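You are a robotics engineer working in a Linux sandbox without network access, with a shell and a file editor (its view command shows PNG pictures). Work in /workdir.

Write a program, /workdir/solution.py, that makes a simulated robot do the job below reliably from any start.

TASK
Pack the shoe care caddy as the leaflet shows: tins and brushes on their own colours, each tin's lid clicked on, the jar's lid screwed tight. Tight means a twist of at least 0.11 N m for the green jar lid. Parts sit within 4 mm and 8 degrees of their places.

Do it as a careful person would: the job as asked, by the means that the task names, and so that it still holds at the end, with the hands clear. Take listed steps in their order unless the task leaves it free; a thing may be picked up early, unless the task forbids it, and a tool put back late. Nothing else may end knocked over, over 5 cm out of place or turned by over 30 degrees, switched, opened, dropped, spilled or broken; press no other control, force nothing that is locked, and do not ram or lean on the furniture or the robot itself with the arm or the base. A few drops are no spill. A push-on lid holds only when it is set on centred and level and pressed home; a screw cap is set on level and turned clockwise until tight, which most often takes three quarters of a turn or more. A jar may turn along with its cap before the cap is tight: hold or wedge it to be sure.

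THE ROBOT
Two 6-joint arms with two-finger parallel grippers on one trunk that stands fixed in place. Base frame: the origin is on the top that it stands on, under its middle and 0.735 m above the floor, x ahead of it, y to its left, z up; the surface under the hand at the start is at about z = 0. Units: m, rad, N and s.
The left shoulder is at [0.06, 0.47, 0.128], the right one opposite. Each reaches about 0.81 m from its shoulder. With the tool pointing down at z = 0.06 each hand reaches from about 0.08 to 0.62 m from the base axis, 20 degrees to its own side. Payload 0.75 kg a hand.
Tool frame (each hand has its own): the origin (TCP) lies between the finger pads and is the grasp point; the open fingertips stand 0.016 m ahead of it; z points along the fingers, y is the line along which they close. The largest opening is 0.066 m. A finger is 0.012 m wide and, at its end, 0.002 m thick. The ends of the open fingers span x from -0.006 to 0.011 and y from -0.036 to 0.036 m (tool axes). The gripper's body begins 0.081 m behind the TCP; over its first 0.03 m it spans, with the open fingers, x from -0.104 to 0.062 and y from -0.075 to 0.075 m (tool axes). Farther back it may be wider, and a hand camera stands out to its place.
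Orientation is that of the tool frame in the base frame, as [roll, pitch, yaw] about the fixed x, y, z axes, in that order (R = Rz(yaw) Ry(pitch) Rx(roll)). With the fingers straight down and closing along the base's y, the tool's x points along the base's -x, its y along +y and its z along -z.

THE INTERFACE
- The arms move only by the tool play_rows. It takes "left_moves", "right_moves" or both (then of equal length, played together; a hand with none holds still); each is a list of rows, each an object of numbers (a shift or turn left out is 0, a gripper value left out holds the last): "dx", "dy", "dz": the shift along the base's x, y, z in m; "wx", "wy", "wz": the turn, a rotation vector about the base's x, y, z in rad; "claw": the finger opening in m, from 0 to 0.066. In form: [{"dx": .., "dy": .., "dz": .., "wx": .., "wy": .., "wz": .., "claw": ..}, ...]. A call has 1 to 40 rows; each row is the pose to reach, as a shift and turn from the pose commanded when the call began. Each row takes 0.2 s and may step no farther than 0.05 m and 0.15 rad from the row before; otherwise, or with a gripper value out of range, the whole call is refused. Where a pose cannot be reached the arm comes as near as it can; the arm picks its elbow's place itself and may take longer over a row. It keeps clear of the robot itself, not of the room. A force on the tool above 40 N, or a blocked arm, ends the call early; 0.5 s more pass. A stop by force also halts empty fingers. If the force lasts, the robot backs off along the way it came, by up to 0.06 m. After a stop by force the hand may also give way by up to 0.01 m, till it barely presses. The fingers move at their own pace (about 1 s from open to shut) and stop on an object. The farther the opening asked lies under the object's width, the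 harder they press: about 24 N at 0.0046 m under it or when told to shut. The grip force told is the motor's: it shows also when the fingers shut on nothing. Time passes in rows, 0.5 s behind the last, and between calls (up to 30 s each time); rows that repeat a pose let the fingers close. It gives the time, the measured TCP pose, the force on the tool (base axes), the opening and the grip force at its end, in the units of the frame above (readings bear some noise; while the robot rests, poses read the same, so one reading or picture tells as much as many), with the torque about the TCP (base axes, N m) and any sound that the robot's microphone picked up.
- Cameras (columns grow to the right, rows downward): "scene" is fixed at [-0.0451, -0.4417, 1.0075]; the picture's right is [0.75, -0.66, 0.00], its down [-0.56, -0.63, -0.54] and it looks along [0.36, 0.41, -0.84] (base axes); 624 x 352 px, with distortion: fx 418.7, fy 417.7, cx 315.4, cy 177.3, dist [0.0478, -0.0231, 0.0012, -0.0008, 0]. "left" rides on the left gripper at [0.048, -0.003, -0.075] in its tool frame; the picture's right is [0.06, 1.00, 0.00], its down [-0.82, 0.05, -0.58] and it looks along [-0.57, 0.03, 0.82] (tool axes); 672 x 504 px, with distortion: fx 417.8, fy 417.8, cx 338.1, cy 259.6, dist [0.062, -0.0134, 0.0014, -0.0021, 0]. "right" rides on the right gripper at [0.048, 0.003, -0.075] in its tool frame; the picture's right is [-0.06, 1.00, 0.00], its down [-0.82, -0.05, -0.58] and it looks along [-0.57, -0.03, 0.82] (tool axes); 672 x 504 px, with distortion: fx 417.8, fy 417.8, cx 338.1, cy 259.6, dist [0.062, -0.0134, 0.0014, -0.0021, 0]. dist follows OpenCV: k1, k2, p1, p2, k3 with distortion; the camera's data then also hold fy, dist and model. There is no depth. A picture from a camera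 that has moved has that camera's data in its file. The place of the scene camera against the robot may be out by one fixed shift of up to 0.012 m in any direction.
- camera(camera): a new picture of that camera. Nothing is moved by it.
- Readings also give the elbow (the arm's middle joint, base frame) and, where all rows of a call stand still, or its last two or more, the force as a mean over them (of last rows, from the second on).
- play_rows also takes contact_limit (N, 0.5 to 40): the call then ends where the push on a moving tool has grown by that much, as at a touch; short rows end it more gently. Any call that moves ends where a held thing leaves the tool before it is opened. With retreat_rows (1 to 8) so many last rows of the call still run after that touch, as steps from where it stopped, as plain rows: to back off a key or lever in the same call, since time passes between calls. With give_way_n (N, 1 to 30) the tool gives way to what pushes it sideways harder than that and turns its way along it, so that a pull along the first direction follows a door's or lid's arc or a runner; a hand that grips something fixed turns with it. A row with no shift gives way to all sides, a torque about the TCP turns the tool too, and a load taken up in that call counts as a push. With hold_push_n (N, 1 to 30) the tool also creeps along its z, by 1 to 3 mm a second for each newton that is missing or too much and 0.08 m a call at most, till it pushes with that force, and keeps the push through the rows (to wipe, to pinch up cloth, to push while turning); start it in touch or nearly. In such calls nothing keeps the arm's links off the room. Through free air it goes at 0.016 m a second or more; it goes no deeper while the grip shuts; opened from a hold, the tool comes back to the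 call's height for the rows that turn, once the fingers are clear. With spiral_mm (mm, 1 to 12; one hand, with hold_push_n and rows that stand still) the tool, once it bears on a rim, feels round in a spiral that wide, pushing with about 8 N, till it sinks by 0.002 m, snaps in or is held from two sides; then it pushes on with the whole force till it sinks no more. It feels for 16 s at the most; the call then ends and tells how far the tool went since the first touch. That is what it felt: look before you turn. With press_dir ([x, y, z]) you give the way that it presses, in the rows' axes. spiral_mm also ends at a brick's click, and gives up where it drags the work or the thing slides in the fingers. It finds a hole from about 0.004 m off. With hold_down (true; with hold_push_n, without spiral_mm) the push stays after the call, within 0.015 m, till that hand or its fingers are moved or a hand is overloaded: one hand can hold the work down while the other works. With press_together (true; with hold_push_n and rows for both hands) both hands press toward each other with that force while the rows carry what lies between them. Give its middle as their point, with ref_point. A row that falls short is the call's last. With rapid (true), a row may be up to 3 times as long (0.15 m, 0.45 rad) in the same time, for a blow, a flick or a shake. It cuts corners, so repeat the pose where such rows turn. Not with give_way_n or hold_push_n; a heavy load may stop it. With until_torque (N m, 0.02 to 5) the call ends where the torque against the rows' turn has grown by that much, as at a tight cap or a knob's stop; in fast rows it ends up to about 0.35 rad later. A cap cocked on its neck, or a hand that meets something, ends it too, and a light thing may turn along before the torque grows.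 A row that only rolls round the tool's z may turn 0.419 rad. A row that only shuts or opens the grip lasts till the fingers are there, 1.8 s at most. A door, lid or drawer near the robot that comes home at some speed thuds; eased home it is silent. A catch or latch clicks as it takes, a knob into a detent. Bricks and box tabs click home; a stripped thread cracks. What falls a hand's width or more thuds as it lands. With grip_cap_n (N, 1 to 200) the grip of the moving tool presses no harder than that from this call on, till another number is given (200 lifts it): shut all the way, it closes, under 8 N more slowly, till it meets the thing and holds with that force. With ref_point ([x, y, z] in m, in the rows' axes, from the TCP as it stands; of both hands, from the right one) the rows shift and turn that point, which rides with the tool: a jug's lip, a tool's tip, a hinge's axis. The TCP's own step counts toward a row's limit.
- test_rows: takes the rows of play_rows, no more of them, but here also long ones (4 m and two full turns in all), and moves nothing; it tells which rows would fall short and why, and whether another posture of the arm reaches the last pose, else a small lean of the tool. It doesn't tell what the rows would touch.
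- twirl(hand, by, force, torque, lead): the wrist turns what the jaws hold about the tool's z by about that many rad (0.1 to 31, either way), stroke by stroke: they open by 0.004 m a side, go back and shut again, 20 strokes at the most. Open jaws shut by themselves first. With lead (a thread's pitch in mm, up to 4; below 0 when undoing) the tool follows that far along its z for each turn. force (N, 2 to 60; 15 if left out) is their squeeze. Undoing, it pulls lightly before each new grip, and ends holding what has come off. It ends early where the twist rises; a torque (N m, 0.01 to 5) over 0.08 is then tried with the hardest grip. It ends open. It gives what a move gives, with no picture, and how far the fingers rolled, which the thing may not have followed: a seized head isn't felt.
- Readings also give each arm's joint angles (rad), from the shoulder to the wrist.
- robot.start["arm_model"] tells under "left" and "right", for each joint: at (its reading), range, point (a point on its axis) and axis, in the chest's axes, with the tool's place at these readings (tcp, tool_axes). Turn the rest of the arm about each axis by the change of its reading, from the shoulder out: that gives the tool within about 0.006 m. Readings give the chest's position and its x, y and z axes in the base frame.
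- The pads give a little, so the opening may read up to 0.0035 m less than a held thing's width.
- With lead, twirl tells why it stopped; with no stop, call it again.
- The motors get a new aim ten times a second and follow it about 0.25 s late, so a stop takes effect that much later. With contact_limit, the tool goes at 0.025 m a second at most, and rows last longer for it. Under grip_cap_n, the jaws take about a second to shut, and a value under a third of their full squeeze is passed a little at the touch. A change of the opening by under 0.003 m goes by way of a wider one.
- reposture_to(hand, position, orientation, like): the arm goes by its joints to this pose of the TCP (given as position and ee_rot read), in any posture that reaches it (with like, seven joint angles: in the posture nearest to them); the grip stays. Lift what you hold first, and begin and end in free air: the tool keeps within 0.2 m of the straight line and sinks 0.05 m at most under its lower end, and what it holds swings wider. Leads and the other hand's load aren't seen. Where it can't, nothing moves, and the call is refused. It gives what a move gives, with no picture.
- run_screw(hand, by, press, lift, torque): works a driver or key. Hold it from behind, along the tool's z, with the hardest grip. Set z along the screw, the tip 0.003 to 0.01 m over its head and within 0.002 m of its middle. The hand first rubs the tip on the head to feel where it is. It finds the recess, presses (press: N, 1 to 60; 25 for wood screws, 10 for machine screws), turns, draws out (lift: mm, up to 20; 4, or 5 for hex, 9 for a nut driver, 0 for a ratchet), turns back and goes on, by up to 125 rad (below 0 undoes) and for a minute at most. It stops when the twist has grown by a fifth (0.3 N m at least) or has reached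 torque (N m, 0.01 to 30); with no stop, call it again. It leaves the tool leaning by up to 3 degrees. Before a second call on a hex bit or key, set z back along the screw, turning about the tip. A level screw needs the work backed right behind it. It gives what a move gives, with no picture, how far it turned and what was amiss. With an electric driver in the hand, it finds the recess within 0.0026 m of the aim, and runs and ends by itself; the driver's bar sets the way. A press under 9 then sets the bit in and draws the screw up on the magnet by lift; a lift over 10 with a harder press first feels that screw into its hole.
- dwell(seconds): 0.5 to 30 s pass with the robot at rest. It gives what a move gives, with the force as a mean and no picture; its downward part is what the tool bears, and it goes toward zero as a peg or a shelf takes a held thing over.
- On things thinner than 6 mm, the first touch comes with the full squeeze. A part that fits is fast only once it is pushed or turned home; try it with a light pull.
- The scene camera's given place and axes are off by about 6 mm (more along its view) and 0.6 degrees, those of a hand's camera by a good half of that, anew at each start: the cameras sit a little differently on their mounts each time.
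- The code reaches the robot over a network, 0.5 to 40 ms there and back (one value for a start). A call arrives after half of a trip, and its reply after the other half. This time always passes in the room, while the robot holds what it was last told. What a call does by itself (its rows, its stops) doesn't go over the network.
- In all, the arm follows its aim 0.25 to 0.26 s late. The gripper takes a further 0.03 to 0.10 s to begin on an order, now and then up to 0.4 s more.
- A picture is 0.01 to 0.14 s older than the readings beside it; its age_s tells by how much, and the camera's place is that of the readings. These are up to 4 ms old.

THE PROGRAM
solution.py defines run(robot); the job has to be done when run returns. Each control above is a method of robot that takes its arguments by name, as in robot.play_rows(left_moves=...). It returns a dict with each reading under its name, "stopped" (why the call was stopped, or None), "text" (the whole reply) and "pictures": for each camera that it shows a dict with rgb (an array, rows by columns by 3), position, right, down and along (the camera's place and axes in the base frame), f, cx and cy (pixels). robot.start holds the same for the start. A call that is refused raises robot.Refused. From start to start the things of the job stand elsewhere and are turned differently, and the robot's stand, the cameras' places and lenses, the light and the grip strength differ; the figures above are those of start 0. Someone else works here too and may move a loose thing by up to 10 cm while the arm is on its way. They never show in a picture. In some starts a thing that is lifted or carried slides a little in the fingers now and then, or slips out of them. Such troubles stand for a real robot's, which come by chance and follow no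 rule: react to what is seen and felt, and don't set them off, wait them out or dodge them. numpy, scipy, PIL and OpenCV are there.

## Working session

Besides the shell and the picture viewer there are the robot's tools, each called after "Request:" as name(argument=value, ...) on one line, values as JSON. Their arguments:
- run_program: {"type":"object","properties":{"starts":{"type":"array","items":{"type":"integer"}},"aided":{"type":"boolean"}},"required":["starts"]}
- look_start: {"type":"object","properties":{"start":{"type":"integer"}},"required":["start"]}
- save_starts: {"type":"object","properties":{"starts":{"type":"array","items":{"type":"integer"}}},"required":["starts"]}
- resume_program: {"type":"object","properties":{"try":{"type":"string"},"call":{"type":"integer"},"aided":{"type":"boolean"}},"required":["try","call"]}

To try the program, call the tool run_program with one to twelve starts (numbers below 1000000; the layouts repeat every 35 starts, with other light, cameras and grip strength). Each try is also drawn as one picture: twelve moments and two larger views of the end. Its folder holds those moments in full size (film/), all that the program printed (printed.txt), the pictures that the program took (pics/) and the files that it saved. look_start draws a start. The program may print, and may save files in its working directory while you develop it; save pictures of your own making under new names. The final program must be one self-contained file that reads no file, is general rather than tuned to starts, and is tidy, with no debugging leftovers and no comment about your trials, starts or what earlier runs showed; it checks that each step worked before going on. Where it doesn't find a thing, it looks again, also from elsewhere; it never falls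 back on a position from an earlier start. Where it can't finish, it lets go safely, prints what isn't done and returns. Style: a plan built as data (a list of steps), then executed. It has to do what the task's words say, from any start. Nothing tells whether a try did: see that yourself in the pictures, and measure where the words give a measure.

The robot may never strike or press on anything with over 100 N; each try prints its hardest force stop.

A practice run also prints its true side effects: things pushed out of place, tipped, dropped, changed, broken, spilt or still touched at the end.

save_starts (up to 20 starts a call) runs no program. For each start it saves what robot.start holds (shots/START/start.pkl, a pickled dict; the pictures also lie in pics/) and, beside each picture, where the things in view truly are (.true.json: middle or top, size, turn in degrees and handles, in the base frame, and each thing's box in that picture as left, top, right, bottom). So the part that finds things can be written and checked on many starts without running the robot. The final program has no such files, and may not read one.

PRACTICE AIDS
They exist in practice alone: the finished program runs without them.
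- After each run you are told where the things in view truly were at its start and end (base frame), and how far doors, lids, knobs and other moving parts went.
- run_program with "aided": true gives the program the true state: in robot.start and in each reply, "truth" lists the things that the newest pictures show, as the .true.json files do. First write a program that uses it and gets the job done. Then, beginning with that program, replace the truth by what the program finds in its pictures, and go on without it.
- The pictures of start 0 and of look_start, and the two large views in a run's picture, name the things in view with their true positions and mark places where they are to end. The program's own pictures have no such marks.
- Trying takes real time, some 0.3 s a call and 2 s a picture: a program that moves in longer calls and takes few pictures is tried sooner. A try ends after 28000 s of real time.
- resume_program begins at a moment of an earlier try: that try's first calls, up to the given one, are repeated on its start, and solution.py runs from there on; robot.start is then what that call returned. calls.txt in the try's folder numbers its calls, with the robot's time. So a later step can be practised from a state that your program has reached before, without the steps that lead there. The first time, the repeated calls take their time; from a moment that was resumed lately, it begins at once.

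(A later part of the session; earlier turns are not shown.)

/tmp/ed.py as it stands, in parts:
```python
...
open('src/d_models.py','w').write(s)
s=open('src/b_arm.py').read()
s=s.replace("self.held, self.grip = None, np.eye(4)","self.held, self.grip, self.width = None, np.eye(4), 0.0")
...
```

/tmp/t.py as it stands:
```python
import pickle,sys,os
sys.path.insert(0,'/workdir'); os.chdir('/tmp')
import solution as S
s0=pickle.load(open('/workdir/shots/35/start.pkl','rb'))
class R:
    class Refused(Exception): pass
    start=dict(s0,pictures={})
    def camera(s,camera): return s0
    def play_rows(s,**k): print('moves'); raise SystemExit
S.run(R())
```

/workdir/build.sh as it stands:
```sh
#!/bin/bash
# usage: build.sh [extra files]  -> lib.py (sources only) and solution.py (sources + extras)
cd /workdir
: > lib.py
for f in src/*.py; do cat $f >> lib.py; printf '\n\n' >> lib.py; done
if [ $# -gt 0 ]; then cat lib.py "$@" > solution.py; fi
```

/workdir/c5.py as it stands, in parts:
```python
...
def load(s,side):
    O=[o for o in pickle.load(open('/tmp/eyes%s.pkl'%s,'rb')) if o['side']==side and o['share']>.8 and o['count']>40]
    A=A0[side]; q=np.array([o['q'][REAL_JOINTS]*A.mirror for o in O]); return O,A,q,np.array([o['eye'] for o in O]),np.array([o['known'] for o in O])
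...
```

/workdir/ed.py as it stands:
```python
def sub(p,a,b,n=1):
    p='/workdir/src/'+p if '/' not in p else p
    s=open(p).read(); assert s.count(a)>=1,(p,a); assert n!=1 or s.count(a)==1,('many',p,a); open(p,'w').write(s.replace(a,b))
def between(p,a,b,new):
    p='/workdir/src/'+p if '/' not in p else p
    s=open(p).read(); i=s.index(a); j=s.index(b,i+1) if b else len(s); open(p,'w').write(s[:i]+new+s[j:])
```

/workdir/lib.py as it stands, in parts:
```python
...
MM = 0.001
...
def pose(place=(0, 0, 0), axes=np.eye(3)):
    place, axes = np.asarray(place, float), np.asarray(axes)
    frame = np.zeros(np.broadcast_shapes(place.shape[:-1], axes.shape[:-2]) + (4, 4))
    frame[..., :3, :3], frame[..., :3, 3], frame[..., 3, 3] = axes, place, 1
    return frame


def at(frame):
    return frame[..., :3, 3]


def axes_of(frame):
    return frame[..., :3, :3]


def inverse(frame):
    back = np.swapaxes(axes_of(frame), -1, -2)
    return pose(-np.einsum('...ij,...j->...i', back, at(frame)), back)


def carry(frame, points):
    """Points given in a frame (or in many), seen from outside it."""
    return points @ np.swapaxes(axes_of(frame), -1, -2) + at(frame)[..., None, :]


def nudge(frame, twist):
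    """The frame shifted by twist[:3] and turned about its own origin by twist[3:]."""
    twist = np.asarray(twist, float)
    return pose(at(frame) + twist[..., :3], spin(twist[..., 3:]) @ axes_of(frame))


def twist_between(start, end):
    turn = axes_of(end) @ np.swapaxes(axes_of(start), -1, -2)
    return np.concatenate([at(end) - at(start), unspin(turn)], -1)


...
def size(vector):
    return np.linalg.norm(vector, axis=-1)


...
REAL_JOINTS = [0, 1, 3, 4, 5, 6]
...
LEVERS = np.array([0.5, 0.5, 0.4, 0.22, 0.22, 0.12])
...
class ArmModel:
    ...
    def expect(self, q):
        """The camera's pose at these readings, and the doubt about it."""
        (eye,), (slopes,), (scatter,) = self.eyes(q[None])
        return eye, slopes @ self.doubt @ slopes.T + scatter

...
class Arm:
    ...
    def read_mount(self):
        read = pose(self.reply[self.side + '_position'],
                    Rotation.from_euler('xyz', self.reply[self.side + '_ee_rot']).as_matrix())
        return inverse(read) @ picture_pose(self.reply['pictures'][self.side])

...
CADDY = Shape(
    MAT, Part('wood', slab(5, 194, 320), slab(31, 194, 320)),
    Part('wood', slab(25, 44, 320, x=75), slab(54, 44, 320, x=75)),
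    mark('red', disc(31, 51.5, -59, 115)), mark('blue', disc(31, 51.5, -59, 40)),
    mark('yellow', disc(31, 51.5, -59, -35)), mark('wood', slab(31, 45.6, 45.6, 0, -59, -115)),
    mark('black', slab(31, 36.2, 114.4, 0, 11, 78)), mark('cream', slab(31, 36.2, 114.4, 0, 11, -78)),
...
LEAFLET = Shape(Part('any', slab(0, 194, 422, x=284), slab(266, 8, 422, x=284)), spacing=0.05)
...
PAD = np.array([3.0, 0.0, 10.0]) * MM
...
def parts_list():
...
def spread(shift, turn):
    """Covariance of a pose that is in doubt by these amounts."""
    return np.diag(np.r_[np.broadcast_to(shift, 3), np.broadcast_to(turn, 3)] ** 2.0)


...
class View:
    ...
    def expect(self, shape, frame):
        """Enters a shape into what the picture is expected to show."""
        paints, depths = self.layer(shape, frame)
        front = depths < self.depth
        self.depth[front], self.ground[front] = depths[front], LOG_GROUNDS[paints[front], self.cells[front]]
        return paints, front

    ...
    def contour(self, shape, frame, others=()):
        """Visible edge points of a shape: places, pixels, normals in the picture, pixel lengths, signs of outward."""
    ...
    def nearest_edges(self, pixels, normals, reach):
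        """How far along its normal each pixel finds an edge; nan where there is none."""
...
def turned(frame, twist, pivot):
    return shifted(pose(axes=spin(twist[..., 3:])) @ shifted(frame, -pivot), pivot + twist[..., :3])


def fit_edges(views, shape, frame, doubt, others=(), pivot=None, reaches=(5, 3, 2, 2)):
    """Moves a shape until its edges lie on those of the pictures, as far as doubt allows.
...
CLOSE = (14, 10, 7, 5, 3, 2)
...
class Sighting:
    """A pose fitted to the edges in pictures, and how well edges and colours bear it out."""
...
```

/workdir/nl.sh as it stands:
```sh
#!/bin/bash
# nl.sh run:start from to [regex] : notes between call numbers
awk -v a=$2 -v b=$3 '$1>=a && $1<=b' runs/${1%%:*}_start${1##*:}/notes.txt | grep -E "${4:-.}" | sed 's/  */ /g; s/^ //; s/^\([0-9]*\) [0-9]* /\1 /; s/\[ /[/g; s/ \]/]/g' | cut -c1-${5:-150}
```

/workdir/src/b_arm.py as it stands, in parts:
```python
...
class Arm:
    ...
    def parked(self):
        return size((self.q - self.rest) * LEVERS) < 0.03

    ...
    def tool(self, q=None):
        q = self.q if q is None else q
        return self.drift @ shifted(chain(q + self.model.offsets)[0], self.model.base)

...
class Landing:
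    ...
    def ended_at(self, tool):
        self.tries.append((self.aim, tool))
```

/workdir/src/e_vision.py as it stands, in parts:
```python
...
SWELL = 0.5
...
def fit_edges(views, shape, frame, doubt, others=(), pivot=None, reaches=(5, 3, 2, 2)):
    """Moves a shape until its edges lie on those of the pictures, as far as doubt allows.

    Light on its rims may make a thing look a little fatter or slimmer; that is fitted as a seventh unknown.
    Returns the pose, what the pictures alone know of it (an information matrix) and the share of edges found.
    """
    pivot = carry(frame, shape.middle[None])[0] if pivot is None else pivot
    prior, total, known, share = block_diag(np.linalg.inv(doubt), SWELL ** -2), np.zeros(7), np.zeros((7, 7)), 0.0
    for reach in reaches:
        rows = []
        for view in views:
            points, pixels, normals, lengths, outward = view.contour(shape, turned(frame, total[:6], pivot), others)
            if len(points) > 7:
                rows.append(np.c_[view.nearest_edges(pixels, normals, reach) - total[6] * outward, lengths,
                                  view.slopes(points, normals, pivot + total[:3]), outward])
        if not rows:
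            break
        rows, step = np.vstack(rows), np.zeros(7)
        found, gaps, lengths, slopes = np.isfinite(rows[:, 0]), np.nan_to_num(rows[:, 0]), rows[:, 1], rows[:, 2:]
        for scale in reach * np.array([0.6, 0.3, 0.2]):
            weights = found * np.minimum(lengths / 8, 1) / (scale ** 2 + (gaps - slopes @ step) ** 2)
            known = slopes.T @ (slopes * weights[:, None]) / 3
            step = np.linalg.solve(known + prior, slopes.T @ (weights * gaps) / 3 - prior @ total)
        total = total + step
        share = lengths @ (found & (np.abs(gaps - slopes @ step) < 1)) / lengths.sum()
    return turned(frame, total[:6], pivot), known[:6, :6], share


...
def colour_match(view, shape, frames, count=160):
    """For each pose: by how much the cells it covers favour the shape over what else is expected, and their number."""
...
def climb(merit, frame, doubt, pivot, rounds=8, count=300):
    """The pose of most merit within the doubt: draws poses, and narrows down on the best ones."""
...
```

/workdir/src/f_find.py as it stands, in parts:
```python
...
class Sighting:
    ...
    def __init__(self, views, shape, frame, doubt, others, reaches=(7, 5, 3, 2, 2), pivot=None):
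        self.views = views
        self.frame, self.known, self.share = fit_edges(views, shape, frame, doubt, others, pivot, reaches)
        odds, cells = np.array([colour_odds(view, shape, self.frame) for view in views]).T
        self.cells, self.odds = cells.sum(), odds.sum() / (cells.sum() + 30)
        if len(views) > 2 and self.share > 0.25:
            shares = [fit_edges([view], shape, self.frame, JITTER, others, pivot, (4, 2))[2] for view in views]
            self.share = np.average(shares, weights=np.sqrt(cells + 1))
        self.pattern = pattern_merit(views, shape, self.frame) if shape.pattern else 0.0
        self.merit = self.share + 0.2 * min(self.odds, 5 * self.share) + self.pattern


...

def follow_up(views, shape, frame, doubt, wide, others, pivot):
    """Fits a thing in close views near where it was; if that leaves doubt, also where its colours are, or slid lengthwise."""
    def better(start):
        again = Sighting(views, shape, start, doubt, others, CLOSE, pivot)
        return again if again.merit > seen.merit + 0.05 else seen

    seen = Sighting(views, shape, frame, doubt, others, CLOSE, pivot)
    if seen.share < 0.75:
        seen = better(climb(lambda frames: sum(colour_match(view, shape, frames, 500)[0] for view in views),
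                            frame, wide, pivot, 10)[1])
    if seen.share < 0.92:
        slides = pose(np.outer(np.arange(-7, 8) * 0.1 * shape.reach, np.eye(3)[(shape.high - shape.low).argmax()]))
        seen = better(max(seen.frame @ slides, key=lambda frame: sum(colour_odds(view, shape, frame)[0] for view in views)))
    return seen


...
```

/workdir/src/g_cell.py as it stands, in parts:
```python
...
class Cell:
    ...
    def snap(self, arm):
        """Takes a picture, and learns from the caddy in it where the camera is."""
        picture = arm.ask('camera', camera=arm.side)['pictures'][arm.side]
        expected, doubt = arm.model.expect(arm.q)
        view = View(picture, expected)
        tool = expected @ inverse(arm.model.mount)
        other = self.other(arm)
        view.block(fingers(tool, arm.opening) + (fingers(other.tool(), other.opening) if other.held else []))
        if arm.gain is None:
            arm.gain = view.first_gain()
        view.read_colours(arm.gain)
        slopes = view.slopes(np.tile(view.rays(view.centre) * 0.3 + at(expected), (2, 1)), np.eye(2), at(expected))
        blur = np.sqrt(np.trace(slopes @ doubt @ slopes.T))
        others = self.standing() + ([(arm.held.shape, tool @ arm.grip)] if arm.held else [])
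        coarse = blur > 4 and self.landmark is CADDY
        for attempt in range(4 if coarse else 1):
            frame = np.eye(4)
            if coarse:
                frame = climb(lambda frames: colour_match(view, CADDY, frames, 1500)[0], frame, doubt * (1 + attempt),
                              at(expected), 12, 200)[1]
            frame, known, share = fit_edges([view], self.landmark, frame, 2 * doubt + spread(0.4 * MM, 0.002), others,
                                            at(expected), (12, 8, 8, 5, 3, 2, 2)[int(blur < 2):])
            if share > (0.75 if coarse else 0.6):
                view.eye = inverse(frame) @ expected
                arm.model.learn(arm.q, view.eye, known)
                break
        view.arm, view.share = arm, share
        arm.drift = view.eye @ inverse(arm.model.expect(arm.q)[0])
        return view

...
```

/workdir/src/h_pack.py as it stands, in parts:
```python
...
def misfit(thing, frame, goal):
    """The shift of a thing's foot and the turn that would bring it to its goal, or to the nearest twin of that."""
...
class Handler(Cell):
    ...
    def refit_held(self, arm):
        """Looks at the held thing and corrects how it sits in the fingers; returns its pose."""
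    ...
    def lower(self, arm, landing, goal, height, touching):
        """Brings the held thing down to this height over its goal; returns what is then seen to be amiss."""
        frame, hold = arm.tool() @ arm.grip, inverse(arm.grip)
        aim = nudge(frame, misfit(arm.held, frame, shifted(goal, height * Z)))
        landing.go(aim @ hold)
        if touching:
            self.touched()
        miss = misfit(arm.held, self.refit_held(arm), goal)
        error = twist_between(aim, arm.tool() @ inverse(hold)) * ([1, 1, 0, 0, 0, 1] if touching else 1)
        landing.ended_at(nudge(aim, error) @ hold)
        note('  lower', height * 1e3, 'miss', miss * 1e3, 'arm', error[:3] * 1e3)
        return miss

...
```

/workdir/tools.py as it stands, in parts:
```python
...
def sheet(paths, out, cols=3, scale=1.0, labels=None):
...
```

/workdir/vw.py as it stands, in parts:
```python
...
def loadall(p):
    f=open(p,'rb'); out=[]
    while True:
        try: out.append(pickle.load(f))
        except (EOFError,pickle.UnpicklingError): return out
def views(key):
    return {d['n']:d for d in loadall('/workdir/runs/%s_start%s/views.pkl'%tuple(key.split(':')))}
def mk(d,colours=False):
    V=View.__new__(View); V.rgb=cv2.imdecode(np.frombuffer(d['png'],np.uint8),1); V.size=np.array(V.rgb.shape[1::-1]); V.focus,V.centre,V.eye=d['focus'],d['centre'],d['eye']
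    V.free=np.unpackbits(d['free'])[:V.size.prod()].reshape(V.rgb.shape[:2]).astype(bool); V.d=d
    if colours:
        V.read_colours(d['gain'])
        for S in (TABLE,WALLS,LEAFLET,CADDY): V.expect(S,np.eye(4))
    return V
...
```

```bash
cd /workdir && cat > hs.py <<'E'
from vw import *
import time,os
by={t.name:t for t in parts_list()}; out=[]
def support(V,shape,F,oth):
    pts,px,n,L,_=V.contour(shape,F,oth)
    if len(pts)<8: return 0,0
    g=V.nearest_edges(px,n,2); return L@(np.abs(np.nan_to_num(g,nan=9))<1.2),L.sum()
def setup(d):
    V=mk(d,True); oth=[(LEAFLET,np.eye(4)),(CADDY,pose(-.5*MM*Z))]+[(by[n].shape,F) for n,F in d['others']]
    for S,F in oth[2:]: V.expect(S,F)
    return V,oth
if __name__=='__main__':
  for s in sys.argv[1:]:
    for n,d in views('030:'+s).items():
        if d['tag']!='held' or not ('dauber' in d['name'] or n%3==0) or 'horn' in d['name']: continue
        sh=by[d['name']].shape; V,oth=setup(d); T=d['tool']; pv=carry(T,PAD[None])[0]; ax=np.kron(np.eye(2),axes_of(T)); doubt=ax@spread([2*MM,.5*MM,2*MM],[.02,.08,.02])@ax.T
        t0=time.time(); rows=[]
        for F in [d['frame']]+[fit_edges([V],sh,turned(d['before'],np.r_[0,0,0,a*T[:3,1]],pv),doubt,oth,pv,CLOSE)[0] for a in np.arange(-6,7)*.08]:
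            g=Sighting([V],sh,F,doubt,oth,(2,),pv); rows.append((g.frame,g.share,g.odds*(g.cells+30),*support(V,sh,g.frame,oth),g.merit))
        out.append((s,n,d['name'],rows,time.time()-t0))
  pickle.dump(out,open('/tmp/hs%s.pkl'%sys.argv[1],'wb'))
E
export OMP_NUM_THREADS=1; python3 hs.py 100 101 102 103 104 105 & python3 hs.py 106 107 108 109 110 111; wait
cat > hs2.py <<'E'
from vw import *
o=pickle.load(open('/tmp/hs100.pkl','rb'))+pickle.load(open('/tmp/hs106.pkl','rb')); print(len(o),np.mean([x[-1] for x in o]))
for s,n,name,rows,t in o:
    sc=[1.6*r[3]-.6*r[4]+.02*r[2] for r in rows]; b=int(np.argmax(sc)); tw=twist_between(rows[0][0],rows[b][0])
    if size(tw[:3])>1.5*MM and sc[b]>sc[0]+10: print(s,n,name,'a',b-7,'d %.1f'%(size(tw[:3])*1e3),*('[sh %.2f od %d f %d/%d]'%tuple(r[1:5]) for r in(rows[0],rows[b])))
E
python3 hs2.py
```

```text
650 0.2913556010906513
100 13 first dauber a -1 d 1.6 [sh 0.68 od 8251 f 430/613] [sh 0.73 od 8243 f 446/601]
101 132 jar lid a -6 d 4.5 [sh 0.77 od 18440 f 415/508] [sh 0.82 od 18511 f 437/488]
101 138 jar lid a 3 d 1.7 [sh 0.67 od 18559 f 385/539] [sh 0.66 od 18256 f 459/593]
102 10 first dauber a 1 d 1.7 [sh 0.64 od 3855 f 488/713] [sh 0.67 od 3764 f 508/719]
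102 52 second dauber a 0 d 23.4 [sh 0.67 od 4733 f 210/291] [sh 0.69 od 4898 f 526/738]
102 53 second dauber a 5 d 23.7 [sh 0.60 od 2119 f 175/276] [sh 0.72 od 2909 f 557/739]
102 54 second dauber a 3 d 23.4 [sh 0.64 od 2952 f 204/285] [sh 0.76 od 3893 f 591/732]
102 55 second dauber a 3 d 23.2 [sh 0.65 od 2325 f 190/292] [sh 0.74 od 2965 f 590/731]
102 56 second dauber a 3 d 23.3 [sh 0.60 od 2100 f 200/292] [sh 0.75 od 2576 f 555/718]
102 57 second dauber a 4 d 23.8 [sh 0.69 od 3002 f 212/293] [sh 0.76 od 3805 f 581/719]
102 58 second dauber a 4 d 23.9 [sh 0.55 od 3150 f 172/284] [sh 0.75 od 3925 f 539/722]
102 59 second dauber a 4 d 23.8 [sh 0.62 od 2523 f 170/294] [sh 0.73 od 2994 f 563/721]
102 60 second dauber a 3 d 23.9 [sh 0.60 od 3074 f 183/285] [sh 0.76 od 3741 f 574/708]
102 61 second dauber a 3 d 12.3 [sh 0.58 od 3082 f 366/584] [sh 0.73 od 3237 f 512/709]
102 62 second dauber a 4 d 20.1 [sh 0.51 od 3483 f 313/557] [sh 0.74 od 3563 f 580/768]
102 63 second dauber a 3 d 11.1 [sh 0.46 od 3221 f 363/667] [sh 0.75 od 3420 f 589/757]
102 64 second dauber a 2 d 9.5 [sh 0.46 od 4712 f 344/684] [sh 0.79 od 4766 f 597/754]
102 65 second dauber a 2 d 12.0 [sh 0.57 od 4325 f 425/660] [sh 0.78 od 4327 f 632/762]
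102 66 second dauber a 2 d 10.4 [sh 0.55 od 3866 f 393/674] [sh 0.76 od 3582 f 575/749]
102 78 second dauber a 2 d 9.3 [sh 0.63 od 3881 f 354/572] [sh 0.74 od 4115 f 486/664]
102 79 second dauber a 2 d 2.7 [sh 0.67 od 2659 f 444/629] [sh 0.71 od 2638 f 459/640]
102 80 second dauber a 2 d 1.8 [sh 0.76 od 3182 f 472/640] [sh 0.72 od 3127 f 486/656]
102 83 second dauber a 1 d 1.5 [sh 0.68 od 2687 f 404/565] [sh 0.71 od 2674 f 420/585]
102 111 eraser a 6 d 22.2 [sh 0.93 od 1042 f 658/699] [sh 0.93 od 1927 f 694/738]
102 114 eraser a 4 d 12.2 [sh 0.88 od 1462 f 503/566] [sh 0.95 od 2134 f 539/567]
102 147 blue tin a 2 d 1.6 [sh 0.61 od -3636 f 773/1214] [sh 0.74 od -3261 f 929/1203]
103 60 eraser a -2 d 3.3 [sh 0.90 od 1506 f 370/403] [sh 0.92 od 1559 f 431/456]
103 171 jar lid a -6 d 4.3 [sh 0.77 od 17212 f 377/448] [sh 0.79 od 17181 f 403/494]
104 66 eraser a -3 d 1.6 [sh 0.97 od 5897 f 369/545] [sh 0.71 od 5151 f 383/531]
104 153 jar lid a -3 d 2.1 [sh 0.79 od 15283 f 319/379] [sh 0.73 od 15291 f 386/458]
104 156 jar lid a 5 d 3.4 [sh 0.89 od 15680 f 337/378] [sh 0.88 od 15635 f 406/432]
105 22 second dauber a 1 d 2.6 [sh 0.49 od 22641 f 298/609] [sh 0.51 od 21134 f 370/642]
105 25 second dauber a 1 d 19.5 [sh 0.00 od -18 f 0/0] [sh 0.57 od -136 f 22/32]
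105 54 eraser a 3 d 13.3 [sh 0.90 od 974 f 510/561] [sh 0.95 od 1603 f 517/543]
106 3 first dauber a -1 d 2.2 [sh 0.73 od 5496 f 518/708] [sh 0.76 od 5465 f 520/683]
106 17 second dauber a 2 d 3.9 [sh 0.67 od 8334 f 636/907] [sh 0.68 od 8038 f 677/897]
106 57 eraser a 2 d 9.1 [sh 0.91 od 622 f 673/726] [sh 0.98 od 1317 f 687/701]
106 69 eraser a 3 d 12.0 [sh 0.96 od 1613 f 423/439] [sh 0.87 od 1532 f 553/624]
107 63 black brush a 3 d 1.6 [sh 0.95 od 16145 f 645/666] [sh 0.91 od 16159 f 670/694]
107 111 yellow tin a -6 d 6.0 [sh 0.58 od 16681 f 604/999] [sh 0.63 od 16586 f 676/987]
108 51 eraser a -2 d 2.6 [sh 0.82 od 1220 f 413/491] [sh 0.86 od 1265 f 442/462]
108 138 jar a -6 d 141.1 [sh 0.00 od 0 f 0/0] [sh 0.57 od -46 f 36/58]
108 144 jar a -4 d 95.6 [sh 0.00 od 0 f 0/0] [sh 0.64 od -207 f 86/129]
108 150 jar a -6 d 145.1 [sh 0.00 od 0 f 0/0] [sh 0.45 od -110 f 53/94]
109 15 second dauber a 1 d 1.8 [sh 0.76 od 5950 f 525/687] [sh 0.74 od 5891 f 537/698]
109 24 second dauber a 0 d 25.9 [sh 0.71 od 5378 f 184/271] [sh 0.73 od 5564 f 508/691]
109 26 second dauber a 5 d 25.7 [sh 0.69 od 658 f 183/252] [sh 0.78 od 1553 f 582/688]
109 28 second dauber a 3 d 25.1 [sh 0.60 od 368 f 189/266] [sh 0.77 od 1080 f 543/683]
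109 30 second dauber a 3 d 25.7 [sh 0.60 od 805 f 181/267] [sh 0.80 od 1740 f 588/692]
109 32 second dauber a 3 d 25.9 [sh 0.57 od 74 f 144/258] [sh 0.76 od 696 f 566/688]
109 72 eraser a -2 d 3.2 [sh 0.91 od 1234 f 436/485] [sh 0.92 od 1241 f 435/454]
109 111 beige brush a -1 d 27.3 [sh 0.00 od 0 f 0/0] [sh 0.52 od -31 f 35/60]
109 174 jar lid a -6 d 4.4 [sh 0.70 od 17792 f 375/482] [sh 0.75 od 17802 f 427/496]
110 2 first dauber a -3 d 25.8 [sh 0.34 od 12745 f 416/1172] [sh 0.84 od 14823 f 798/899]
110 3 first dauber a -1 d 2.1 [sh 0.29 od 13305 f 386/1212] [sh 0.35 od 11858 f 420/1156]
110 12 first dauber a 0 d 1.6 [sh 0.33 od 12321 f 395/1127] [sh 0.33 od 12457 f 449/1116]
111 11 first dauber a -2 d 2.2 [sh 0.83 od 8289 f 551/652] [sh 0.82 od 8162 f 561/637]
111 13 first dauber a -2 d 1.7 [sh 0.85 od 8321 f 568/668] [sh 0.86 od 8238 f 582/664]
```

```bash
cd /workdir && cat > hs3.py <<'E'
from hs import *
o={(x[0],x[1]):x for x in pickle.load(open('/tmp/hs100.pkl','rb'))+pickle.load(open('/tmp/hs106.pkl','rb'))}; ims=[]; lab=[]
for a in sys.argv[1:]:
    s,n=a.split(':'); _,_,name,rows,_=o[s,int(n)]; d=views('030:'+s)[int(n)]; V,oth=setup(d); sh=by[name].shape
    b=int(np.argmax([1.6*r[3]-.6*r[4]+.02*r[2] for r in rows])); im=V.rgb[...,::-1].copy(); im=(255*(im/255.)**.75).astype(np.uint8)
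    for F,c in((rows[0][0],(0,0,255)),(rows[b][0],(0,255,0))):
        for u in V.contour(sh,F,oth)[1]: cv2.circle(im,tuple(np.rint(u*8).astype(int).tolist()),8,c,-1,cv2.LINE_AA,3)
    ims.append(im[::-1,::-1][60:,136:536].copy()); lab.append(a)
sheet(ims,'v/a.png',4,labels=lab)
E
python3 hs3.py 102:111 102:114 106:57 106:69 108:138 105:25 109:111 109:24; ./nl.sh 030:108 0 900 "jar" 150 | grep -v lid | sed -n 1,16p
```

```text
52 jar [264.6 348.5 0.1] 
424 STEP place jar
424 LEG jar left 0.31 from [264.6 348.5 0.1] z [25.5 4.1 -96.6] to home
428 refit p133 jar cad 0.00 sh 0.94 od 0.31 move [-0.4 0.1 -0.2 1.1 1.4 -15.6] 
428 refit p134 jar cad 0.84 sh 0.94 od 0.31 move [-0.4 0.1 -0.2 1.1 1.4 -15.6] 
436 held p135 jar cad 0.97 sh 1.00 od 0.75 move [0.1 -0.9 0.4 -1.9 -1.2 1.] 
436 held p136 jar cad 0.81 sh 1.00 od 0.75 move [0.1 -0.9 0.4 -1.9 -1.2 1.] 
439 held p137 jar cad 0.87 sh 0.98 od 0.54 move [0. 0. 0. 0. -0.7 1.1] 
439 held p138 jar cad 0.80 sh 0.98 od 0.54 move [0. 0. 0. 0. -0.7 1.1] 
442 held p139 jar cad 0.90 sh 0.99 od 0.83 move [-0.1 0.3 0.1 9. 4.6 -1.2] 
442 held p140 jar cad 0.80 sh 0.99 od 0.83 move [-0.1 0.3 0.1 9. 4.6 -1.2] 
445 held p141 jar cad 0.90 sh 0.99 od 0.73 move [-0.1 0.3 0. 11.1 3.7 0.3] 
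445 held p142 jar cad 0.78 sh 0.99 od 0.73 move [-0.1 0.3 0. 11.1 3.7 0.3] 
448 held p143 jar cad 0.95 sh 0.98 od 0.78 move [-0. 1.7 0.2 66.6 1.3 1.6] 
448 held p144 jar cad 0.80 sh 0.98 od 0.78 move [-0. 1.7 0.2 66.6 1.3 1.6] 
451 held p145 jar cad 0.87 sh 0.98 od 0.76 move [0. -0. -0. 0.1 -0.4 -0.1] 
```

View /workdir/v/a.png

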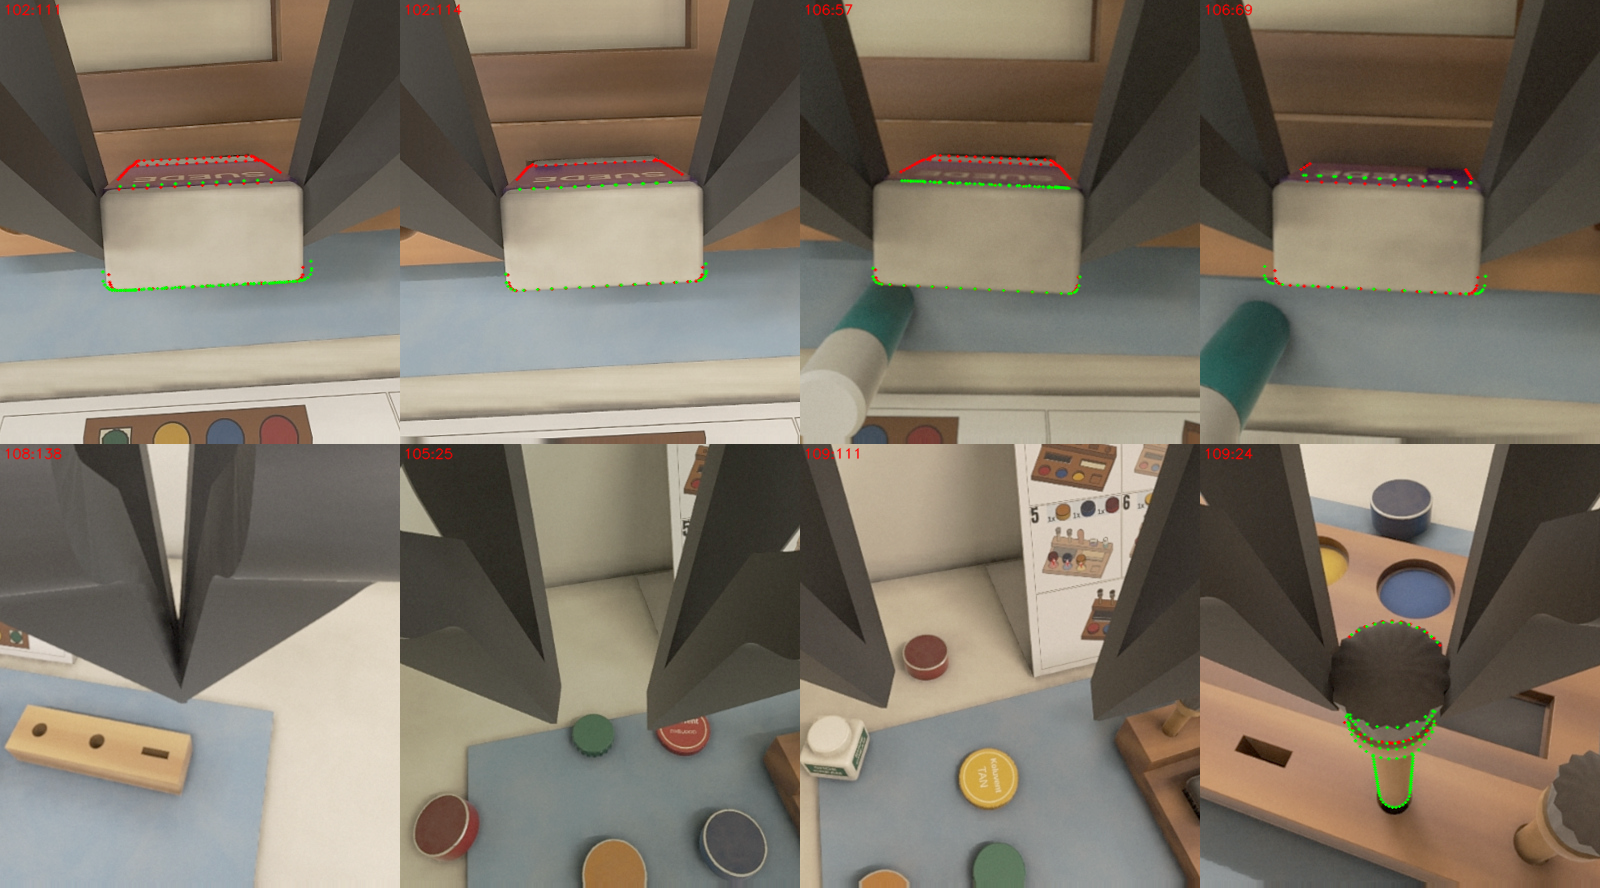

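```bash
cd /workdir && cat > e1.py <<'E'
from ed import *
sub('e_vision.py',"""    Returns the pose, what the pictures alone know of it (an information matrix) and the share of edges found.
""","""    Returns the pose, what the pictures alone know of it (an information matrix), the share of edges found and their length.
""")
sub('e_vision.py',"""    prior, total, known, share = block_diag(np.linalg.inv(doubt), SWELL ** -2), np.zeros(7), np.zeros((7, 7)), 0.0
""","""    prior, total, known = block_diag(np.linalg.inv(doubt), SWELL ** -2), np.zeros(7), np.zeros((7, 7))
    share = length = 0.0
""")
sub('e_vision.py',"""        share = lengths @ (found & (np.abs(gaps - slopes @ step) < 1)) / lengths.sum()
    return turned(frame, total[:6], pivot), known[:6, :6], share
""","""        length = lengths @ (found & (np.abs(gaps - slopes @ step) < 1))
        share = length / lengths.sum()
    return turned(frame, total[:6], pivot), known[:6, :6], share, length
""")
sub('f_find.py',"self.frame, self.known, self.share = fit_edges(","self.frame, _, self.share, self.length = fit_edges(")
sub('g_cell.py',"""            frame, known, share = fit_edges([view], self.landmark, frame, 2 * doubt + spread(0.4 * MM, 0.002), others,
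                                            at(expected)""","""            frame, known, share, _ = fit_edges([view], self.landmark, frame, 2 * doubt + spread(0.4 * MM, 0.002), others,
                                               at(expected)""")
between('f_find.py','def follow_up','    if seen.share < 0.92','''def follow_up(views, shape, frame, doubt, wide, others, pivot):
    """Fits a thing in close views near where it was; if that leaves doubt, also turned, by its colours or slid lengthwise."""
    def better(start):
        again = Sighting(views, shape, start, doubt, others, CLOSE, pivot)
        return again if again.merit > seen.merit + 0.05 and again.length > 0.85 * seen.length else seen

    seen = Sighting(views, shape, frame, doubt, others, CLOSE, pivot)
    variances, axes = np.linalg.eigh(wide[3:, 3:])
    for turn in np.array([0.5, -0.5, 1, -1, 1.5, -1.5]) * np.sqrt(variances[-1]):
        if seen.share < 0.68:
            seen = better(turned(frame, np.r_[0, 0, 0, turn * axes[:, -1]], pivot))
    if seen.share < 0.75:
        seen = better(climb(lambda frames: sum(colour_match(view, shape, frames, 500)[0] for view in views),
                            frame, wide, pivot, 10)[1])
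''')
E
python3 e1.py && ./build.sh dev0.py && grep -n "\.known" src/*.py; cat > hs4.py <<'E'
from hs import *
for s in sys.argv[1:]:
    for n,d in views('030:'+s).items():
        if d['tag']!='held' or 'horn' in d['name']: continue
        sh=by[d['name']].shape; V,oth=setup(d); T=d['tool']; pv=carry(T,PAD[None])[0]; ax=np.kron(np.eye(2),axes_of(T))
        if size(at(T)-at(d['frame']))>.13: continue
        doubt,wide=(ax@spread([a,.5*MM,a],[.02,b,.02])@ax.T for a,b in((2*MM,.08),(max(6*MM,.2*sh.reach),.25)))
        g=follow_up([V],sh,d['before'],doubt,wide,oth,pv); e=size(at(g.frame)-at(d['frame']))*1e3
        if e>2: h=Sighting([V],sh,d['frame'],doubt,oth,(2,),pv); print(s,n,d['name'],'d %.0f old %.2f/%d new %.2f/%d'%(e,h.share,h.length,g.share,g.length),'from before %.0f'%(size(at(g.frame)-at(d['before']))*1e3))
E
export OMP_NUM_THREADS=1; python3 hs4.py 100 101 102 103 104 105 >/tmp/a.txt & python3 hs4.py 106 107 108 109 110 111 >/tmp/b.txt; wait; cat /tmp/a.txt /tmp/b.txt
python3 - <<'E'
from vw import *
L=loadall('runs/030_start108/log.pkl')
for i in (420,425,436,450): print(i,L[i][0],np.round(L[i][2].get('right_joint angles',[0]),2).tolist())
E
```

```text
101 21 first dauber d 2 old 0.71/421 new 0.78/467 from before 2
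102 52 second dauber d 23 old 0.67/196 new 0.69/512 from before 1
102 53 second dauber d 24 old 0.60/165 new 0.72/529 from before 23
102 54 second dauber d 23 old 0.64/183 new 0.76/553 from before 23
102 55 second dauber d 23 old 0.65/190 new 0.73/533 from before 23
102 56 second dauber d 23 old 0.60/176 new 0.74/537 from before 23
102 58 second dauber d 24 old 0.55/161 new 0.73/533 from before 24
102 59 second dauber d 24 old 0.62/180 new 0.74/528 from before 24
102 60 second dauber d 24 old 0.60/172 new 0.73/523 from before 24
102 61 second dauber d 12 old 0.58/338 new 0.73/519 from before 24
102 62 second dauber d 18 old 0.51/285 new 0.77/582 from before 17
102 63 second dauber d 11 old 0.46/305 new 0.76/572 from before 18
102 64 second dauber d 10 old 0.46/316 new 0.75/557 from before 13
102 65 second dauber d 12 old 0.57/384 new 0.79/590 from before 10
102 66 second dauber d 10 old 0.55/372 new 0.76/567 from before 12
102 77 second dauber d 14 old 0.61/310 new 0.46/322 from before 1
102 78 second dauber d 10 old 0.63/353 new 0.74/490 from before 11
102 79 second dauber d 3 old 0.67/419 new 0.77/495 from before 7
104 23 second dauber d 8 old 0.81/471 new 0.57/325 from before 14
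104 151 jar lid d 3 old 0.75/285 new 0.69/325 from before 2
108 155 jar lid d 3 old 0.67/338 new 0.72/289 from before 3
109 24 second dauber d 26 old 0.71/184 new 0.73/505 from before 0
109 26 second dauber d 26 old 0.69/174 new 0.80/549 from before 26
109 28 second dauber d 25 old 0.60/161 new 0.77/530 from before 25
109 30 second dauber d 26 old 0.60/161 new 0.80/551 from before 26
109 32 second dauber d 26 old 0.57/152 new 0.77/531 from before 26
109 34 second dauber d 3 old 0.80/558 new 0.79/547 from before 26
110 2 first dauber d 26 old 0.34/395 new 0.84/757 from before 16
110 3 first dauber d 4 old 0.29/335 new 0.31/303 from before 5
110 14 first dauber d 4 old 0.42/436 new 0.38/366 from before 8
110 15 first dauber d 3 old 0.34/350 new 0.45/418 from before 4
110 18 first dauber d 2 old 0.45/428 new 0.41/385 from before 2
111 10 first dauber d 3 old 0.83/542 new 0.82/537 from before 6
420 play_rows [1.11, 0.7, 0.0, 1.0, -0.05, 1.48, 2.65]
425 play_rows [0.29, -0.11, 0.0, 1.38, 0.01, 1.82, -0.0]
436 play_rows [0.29, -0.11, 0.0, 1.38, 0.01, 1.82, -0.0]
450 camera [0]
```

```bash
cd /workdir && cat > k2.py <<'E'
from vw import *
rest=np.array([.3,-.15,1.45,0,1.75,0])
np.set_printoptions(precision=2)
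for s in range(100,112):
    L=loadall('runs/030_start%d/log.pkl'%s); out=[]
    for i,(name,kw,r) in enumerate(L):
        for side in('left','right'):
            if side+'_moves' in kw:
                m=np.array([-1,1,1,-1,1,-1]) if side=='left' else np.ones(6); q=np.array(r[side+'_joint angles'])[REAL_JOINTS]*m; e=size((q-rest*[m[0],1,1,1,1,1])*LEVERS)
                if .012<e<.07: out.append('%d%s:%.0f'%(i,side[0],e*1e3))
    print(s,*out)
L=loadall('runs/030_start108/log.pkl')
for i in range(418,427):
    name,kw,r=L[i]
    if name=='play_rows': side=[k for k in kw if 'moves' in k][0][:-6]; mv=kw[side+'_moves']; print(i,side,len(mv),np.array(r[side+'_joint angles']),np.array(r[side+'_position'])*1e3,np.array([mv[-1].get(k,0) for k in('dx','dy','dz')])*1e3,r['text'][:150].replace('\n',' '))
E
python3 k2.py
```

```text
100 26l:18 52r:31 78r:26 99l:23 117r:32 152l:41 263r:22 283l:19 307r:25 328l:16 331r:53 435l:28 444r:24 483l:50 528r:43 534l:15
101 0r:13 18l:55 26l:17 56r:13 75l:32 97r:19 118l:16 134r:30 156l:31 272r:19 370l:21 376r:27 392l:32 426r:33 453l:69 497r:34
102 0r:21 18l:59 26l:17 52r:16 123l:59 131l:16 157r:17 178r:34 206l:30 228r:26 359l:45 497r:14 607l:44 642r:39 713l:60 721l:18 747r:15 773l:13 821l:60 829l:16 855r:14 930l:60 938l:18 964r:15 1035l:60 1043l:17 1069r:17 1139l:58 1147l:21 1173r:19
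103 0r:16 26l:18 52r:27 72l:23 89r:33 116l:24 133r:28 153l:40 247r:19 292l:37 319r:23 523l:56 567r:39 573l:15 578r:18
104 26l:17 69r:39 100l:30 117r:33 144l:41 247r:38 272l:16 296r:26 473l:54 530r:39
105 26l:20 52r:25 76l:33 153l:23 218r:21 238l:21 281r:48 457l:51 504r:37 510l:14 515r:15
106 26l:23 68r:29 98l:54 110l:34 172l:21 189r:45 230l:49 276r:37 300l:19 322r:28 455l:21 464r:52 518l:28 560r:57 561r:45 567l:12 572r:13
107 26l:19 52r:27 74l:24 132l:17 205r:21 223l:35 262r:50 398l:44 406r:54 449l:17 489r:68 490r:39 501r:16
108 0r:22 26l:17 67r:30 88l:14 109r:56 137l:40 228r:20 266l:23 297r:32 416l:30 424r:41 479l:69 553r:40
109 26l:18 90l:22 108r:37 162l:33 265r:18 291l:38 318r:30 506l:58 552r:38 558l:13 563r:13
110 0r:14 26l:27 109r:27 133l:29 189l:21 230l:17 284l:19 400r:24 534l:25 543r:18 582l:61 639r:38 645l:13
111 26l:14 44r:65 70r:30 101l:34 125r:31 158l:37 358r:12 456l:30 463r:41 550l:22 592r:28 597l:18
420 right 8 [ 1.11  0.7   0.    1.   -0.05  1.48  2.65] [302.9  -0.8  81.1] [  2.35   0.44 -17.33] t: 1015.7 left_position: [0.3688, 0.3749, 0.3235] left_ee_rot: [-3.117, 0.077, 2.843] left_ft_force: [1.3, 0.0, 1.1] left_moment: [0.03, 0.04, -0.04] 
421 right 15 [ 1.11  0.72  0.    1.03 -0.05  1.45  2.65] [303.2  -1.5  62.5] [  1.82   0.42 -16.63] t: 1019.2 left_position: [0.3687, 0.3748, 0.3235] left_ee_rot: [-3.117, 0.077, 2.843] left_ft_force: [0.1, 0.4, 0.5] left_moment: [0.04, 0.06, -0.05] 
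422 right 12 [ 1.11  0.72  0.    1.03 -0.05  1.45  2.65] [302.7  -3.2  61.6] [-1.3  -1.08 -0.57] t: 1022.2 left_position: [0.3687, 0.3748, 0.3236] left_ee_rot: [-3.117, 0.077, 2.843] left_ft_force: [1.3, 0.6, 0.0] left_moment: [0.01, 0.04, -0.03] 
423 right 13 [ 1.11  0.7   0.    0.9  -0.05  1.59  2.65] [304.1  -1.6 110.8] [ 0.59 -1.41 43.01] t: 1025.3 left_position: [0.3687, 0.3747, 0.3237] left_ee_rot: [-3.117, 0.078, 2.843] left_ft_force: [-0.1, 1.1, 0.1] left_moment: [0.06, 0.02, -0.03]
424 right 27 [ 0.29 -0.11  0.    1.37  0.01  1.82 -0.  ] [ 370.  -374.   322.6] [  63.32 -373.76  204.86] t: 1031.4 left_position: [0.3686, 0.3747, 0.3237] left_ee_rot: [-3.117, 0.078, 2.841] left_ft_force: [1.3, -0.3, 0.3] left_moment: [0.02, 0.0, -0.02] 
425 left 18 [ 0.17  0.61  0.    1.23 -0.09  1.1   0.36] [606.1 392.4  68.4] [ 241.4    16.44 -244.72] t: 1035.6 left_position: [0.6061, 0.3924, 0.0684] left_ee_rot: [3.135, 0.227, -2.983] left_ft_force: [-8.6, 2.7, -3.4] left_moment: [0.02, -0.27, -0.0
```

```bash
cd /workdir && ./nl.sh 030:108 436 500 "lower|down|held p[0-9]*[13579] " 150 | cut -c1-120 | sed 's/held p[0-9]* jar cad [0-9.]* sh [0-9.]* od [0-9.]*//' | head -40;  ./nl.sh 030:111 305 330 "LEG|lower|down|held" 150
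```

```text
436  move [0.1 -0.9 0.4 -1.9 -1.2 1.] 
439  move [0. 0. 0. 0. -0.7 1.1] 
439 lower 15.00 miss [0.6 -1.2 -10.7 -5.7 -1.3 0.6] arm [-0.6 1.2 -4.4]
442  move [-0.1 0.3 0.1 9. 4.6 -1.2] 
442 lower 4.00 miss [1.2 0.7 -9.6 6.2 -3.8 -1.8] arm [-1.1 -1. 0.]
445  move [-0.1 0.3 0. 11.1 3.7 0.3] 
445 lower 4.00 miss [0.8 0.5 -9.5 3.3 -4.8 -2.8] arm [-0.7 -0.8 0.]
448  move [-0. 1.7 0.2 66.6 1.3 1.6] 
448 lower 4.00 miss [0.4 -0.9 -8.4 -53.7 0.6 -0.3] arm [-0.3 -0.8 0.]
451  move [0. -0. -0. 0.1 -0.4 -0.1] 
451 lower 15.00 miss [-0.5 -1.7 -14.5 0.3 -1.7 2.3] arm [0.5 1.7 -0.5]
454  move [-0. 0.2 0.1 2.8 0.2 -0.6] 
454 lower 4.00 miss [0.7 -1.2 -3.8 -4.1 -0. 3.9] arm [-0.7 0.9 -0.]
457  move [-0. 0.2 0.1 6.1 0.8 0.4] 
457 down [0.6 -0.5 -0.5 0.3 1.2 2.1]
472 held p155 jar lid cad 0.97 sh 0.67 od 2.86 move [0.1 -0.3 0.3 -18.1 -2.1 -2.4] 
472 lower 12.50 miss [-1.8 -0.3 -15.2 17.9 7.4 0.] arm [1.7 0.5 2.3]
474 lower 1.50 miss [-0.7 -0.1 -2.7 25.9 3.1 0.] arm [0.7 -0. 0.]
476 held p157 jar lid cad 0.95 sh 0.67 od 2.88 move [-0. -0. -0. -2.9 -1.6 1.5] 
476 down [-0.4 -0.4 -0.9 28.2 4.8 0.]
306 held p98 beige brush cad 0.71 sh 0.97 od 1.98 move [-0. 0.1 0.1 -0.3 0.6 -0.5] 
306 lower 15.00 miss [3.3 0.6 -17. -1.2 -1.1 -0.8] arm [-3.2 -0.7 2.]
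308 held p99 beige brush cad 0.80 sh 0.95 od 2.12 move [-0.1 -0.8 0.3 -29.5 0.6 -1.3] 
308 lower 4.00 miss [-2.6 1.1 -9.6 19.5 8.4 0.9] arm [2.6 -0.2 0.]
310 held p100 beige brush cad 0.85 sh 0.92 od 2.18 move [-0. -0.8 0.1 -28.6 0.1 -2.1] 
310 lower 4.00 miss [-3.2 0.4 -9.6 19.5 10.7 1.8] arm [3.2 0.4 0.]
312 held p101 beige brush cad 0.80 sh 0.91 od 2.19 move [0.9 -0.1 -3.8 -18.2 -13.2 -7.9] 
312 lower 4.00 miss [-1.2 -1.1 -8. 2.9 23.8 9.8] arm [0.3 1.2 0.]
314 held p102 beige brush cad 0.85 sh 0.94 od 2.15 move [0.1 -3. -0.1 -88.9 -8.2 9.5] 
314 lower 4.00 miss [-0.2 1.7 -6.2 82.4 10.2 -6.8] arm [0.2 1.3 0.]
316 held p103 beige brush cad 0.89 sh 0.89 od 2.27 move [-0.9 -0.4 1.1 -15. 22.7 -0.7] 
316 down [-0.1 0.7 -5.5 84.8 -4. -7.]
318 held p104 beige brush cad 0.91 sh 0.87 od 1.99 move [-0.6 -0.5 0.5 -15.7 19.2 -2.3] 
318 down [0.2 0.4 -5.5 85.4 -12.4 -5.1]
320 held p105 beige brush cad 0.80 sh 0.87 od 1.98 move [-0.3 -0.2 -0.1 2.1 12.2 0.3] 
320 lower 15.00 miss [1.6 0.4 -14.9 -3.5 -12.3 6.8] arm [-1.3 -0.2 0.]
322 held p106 beige brush cad 0.81 sh 0.93 od 2.11 move [0.3 -2.6 -0.1 -59.9 -5.2 -13.6] 
322 lower 4.00 miss [-0.2 3.6 -7. 52.1 8.2 18.3] arm [-0.1 -1. 0.]
324 held p107 beige brush cad 0.84 sh 0.96 od 1.97 move [-0.1 -1. 0.3 -30.9 2.2 -1.] 
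324 down [0.2 3. -5.9 71.5 11.6 18.8]
326 held p108 beige brush cad 0.75 sh 0.98 od 1.99 move [-0.2 -0.5 0.3 -14. 6.8 2.4] 
326 down [-0. 2.8 -5.7 71.9 13.9 20.4]
328 held p109 beige brush cad 0.94 sh 0.97 od 1.74 move [-0.1 0.3 0.2 -3.1 2.1 -1.] 
330 held p110 beige brush cad 0.00 sh 1.00 od 2.90 move [0.3 0. -0.4 -0.5 -11.1 -3.4] 
```

```bash
cd /workdir && cat > e1.py <<'E'
from ed import *
sub('b_arm.py',"return size((self.q - self.rest) * LEVERS) < 0.03","return size((self.q - self.rest) * LEVERS) < 0.075")
sub('h_pack.py',"""        miss = misfit(arm.held, self.refit_held(arm), goal)
        error = twist_between(aim, arm.tool() @ inverse(hold)) * ([1, 1, 0, 0, 0, 1] if touching else 1)
        landing.ended_at(nudge(aim, error) @ hold)
""","""        seen = self.refit_held(arm)
        miss, error = misfit(arm.held, seen, goal), twist_between(aim, arm.tool() @ inverse(hold))
        if touching:  # the hand gives way under the load, while the foot stays where it landed unless it is knocked aside
            landed = at(seen) - at(aim)
            error = np.r_[landed[:2] if size(landed[:2] - error[:2]) < 4 * MM else error[:2], 0, 0, 0, error[5]]
        landing.ended_at(nudge(aim, error) @ hold)
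""")
E
python3 e1.py && ./build.sh dev0.py && for s in 100 101 103 104 105 106 107 108 109 110 111; do echo -n "$s: "; grep -h "twisted" runs/030_start$s/notes.txt | sed 's/.*twisted //; s/stopped in row.*exceeded[^0-9]*//; s/stopped.*pose is now the[a-z ]*//' | awk '{printf "%s ", $(NF-4) "/" $(NF-5) "/" $(NF-6)}'; echo; done | cut -c1-150 | head -3; grep -h "twisted\|creep" runs/030_start100/notes.txt | cut -c1-220
```

```text
100: 40.30/0.000/2.53 40.30/0.282/1.76 39.70/0.274/-2.52 
101: 39.00/0.000/2.54 39.70/0.220/1.50 40.30/0.270/-2.53 
103: 39.90/0.000/2.53 39.70/0.220/1.68 39.10/0.279/-2.51 
 494  1169 twisted None 2.53 0.000 40.30 [ -60.3 -117.    80.1]
 509  1211    creep 1745.00 1756.00 0.143
 510  1212    creep 1759.00 1781.00 0.282
 510  1212 twisted None 1.76 0.282 40.30 [ -59.1 -114.5   77.4]
 521  1237    creep -2580.00 -2569.00 0.032
 522  1239    creep -2559.00 -2544.00 0.064
 523  1240    creep -2529.00 -2519.00 0.080
 524  1241    creep -2522.00 -2494.00 0.274
 524  1241 twisted None -2.52 0.274 39.70 [ -60.7 -115.9   78.6]
```

```bash
cd /workdir && python3 /tmp/t.py && cat dev.cfg && mkdir -p bak/c11b && cp src/*.py dev0.py bak/c11b/
```

```text
moves
dict()
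```

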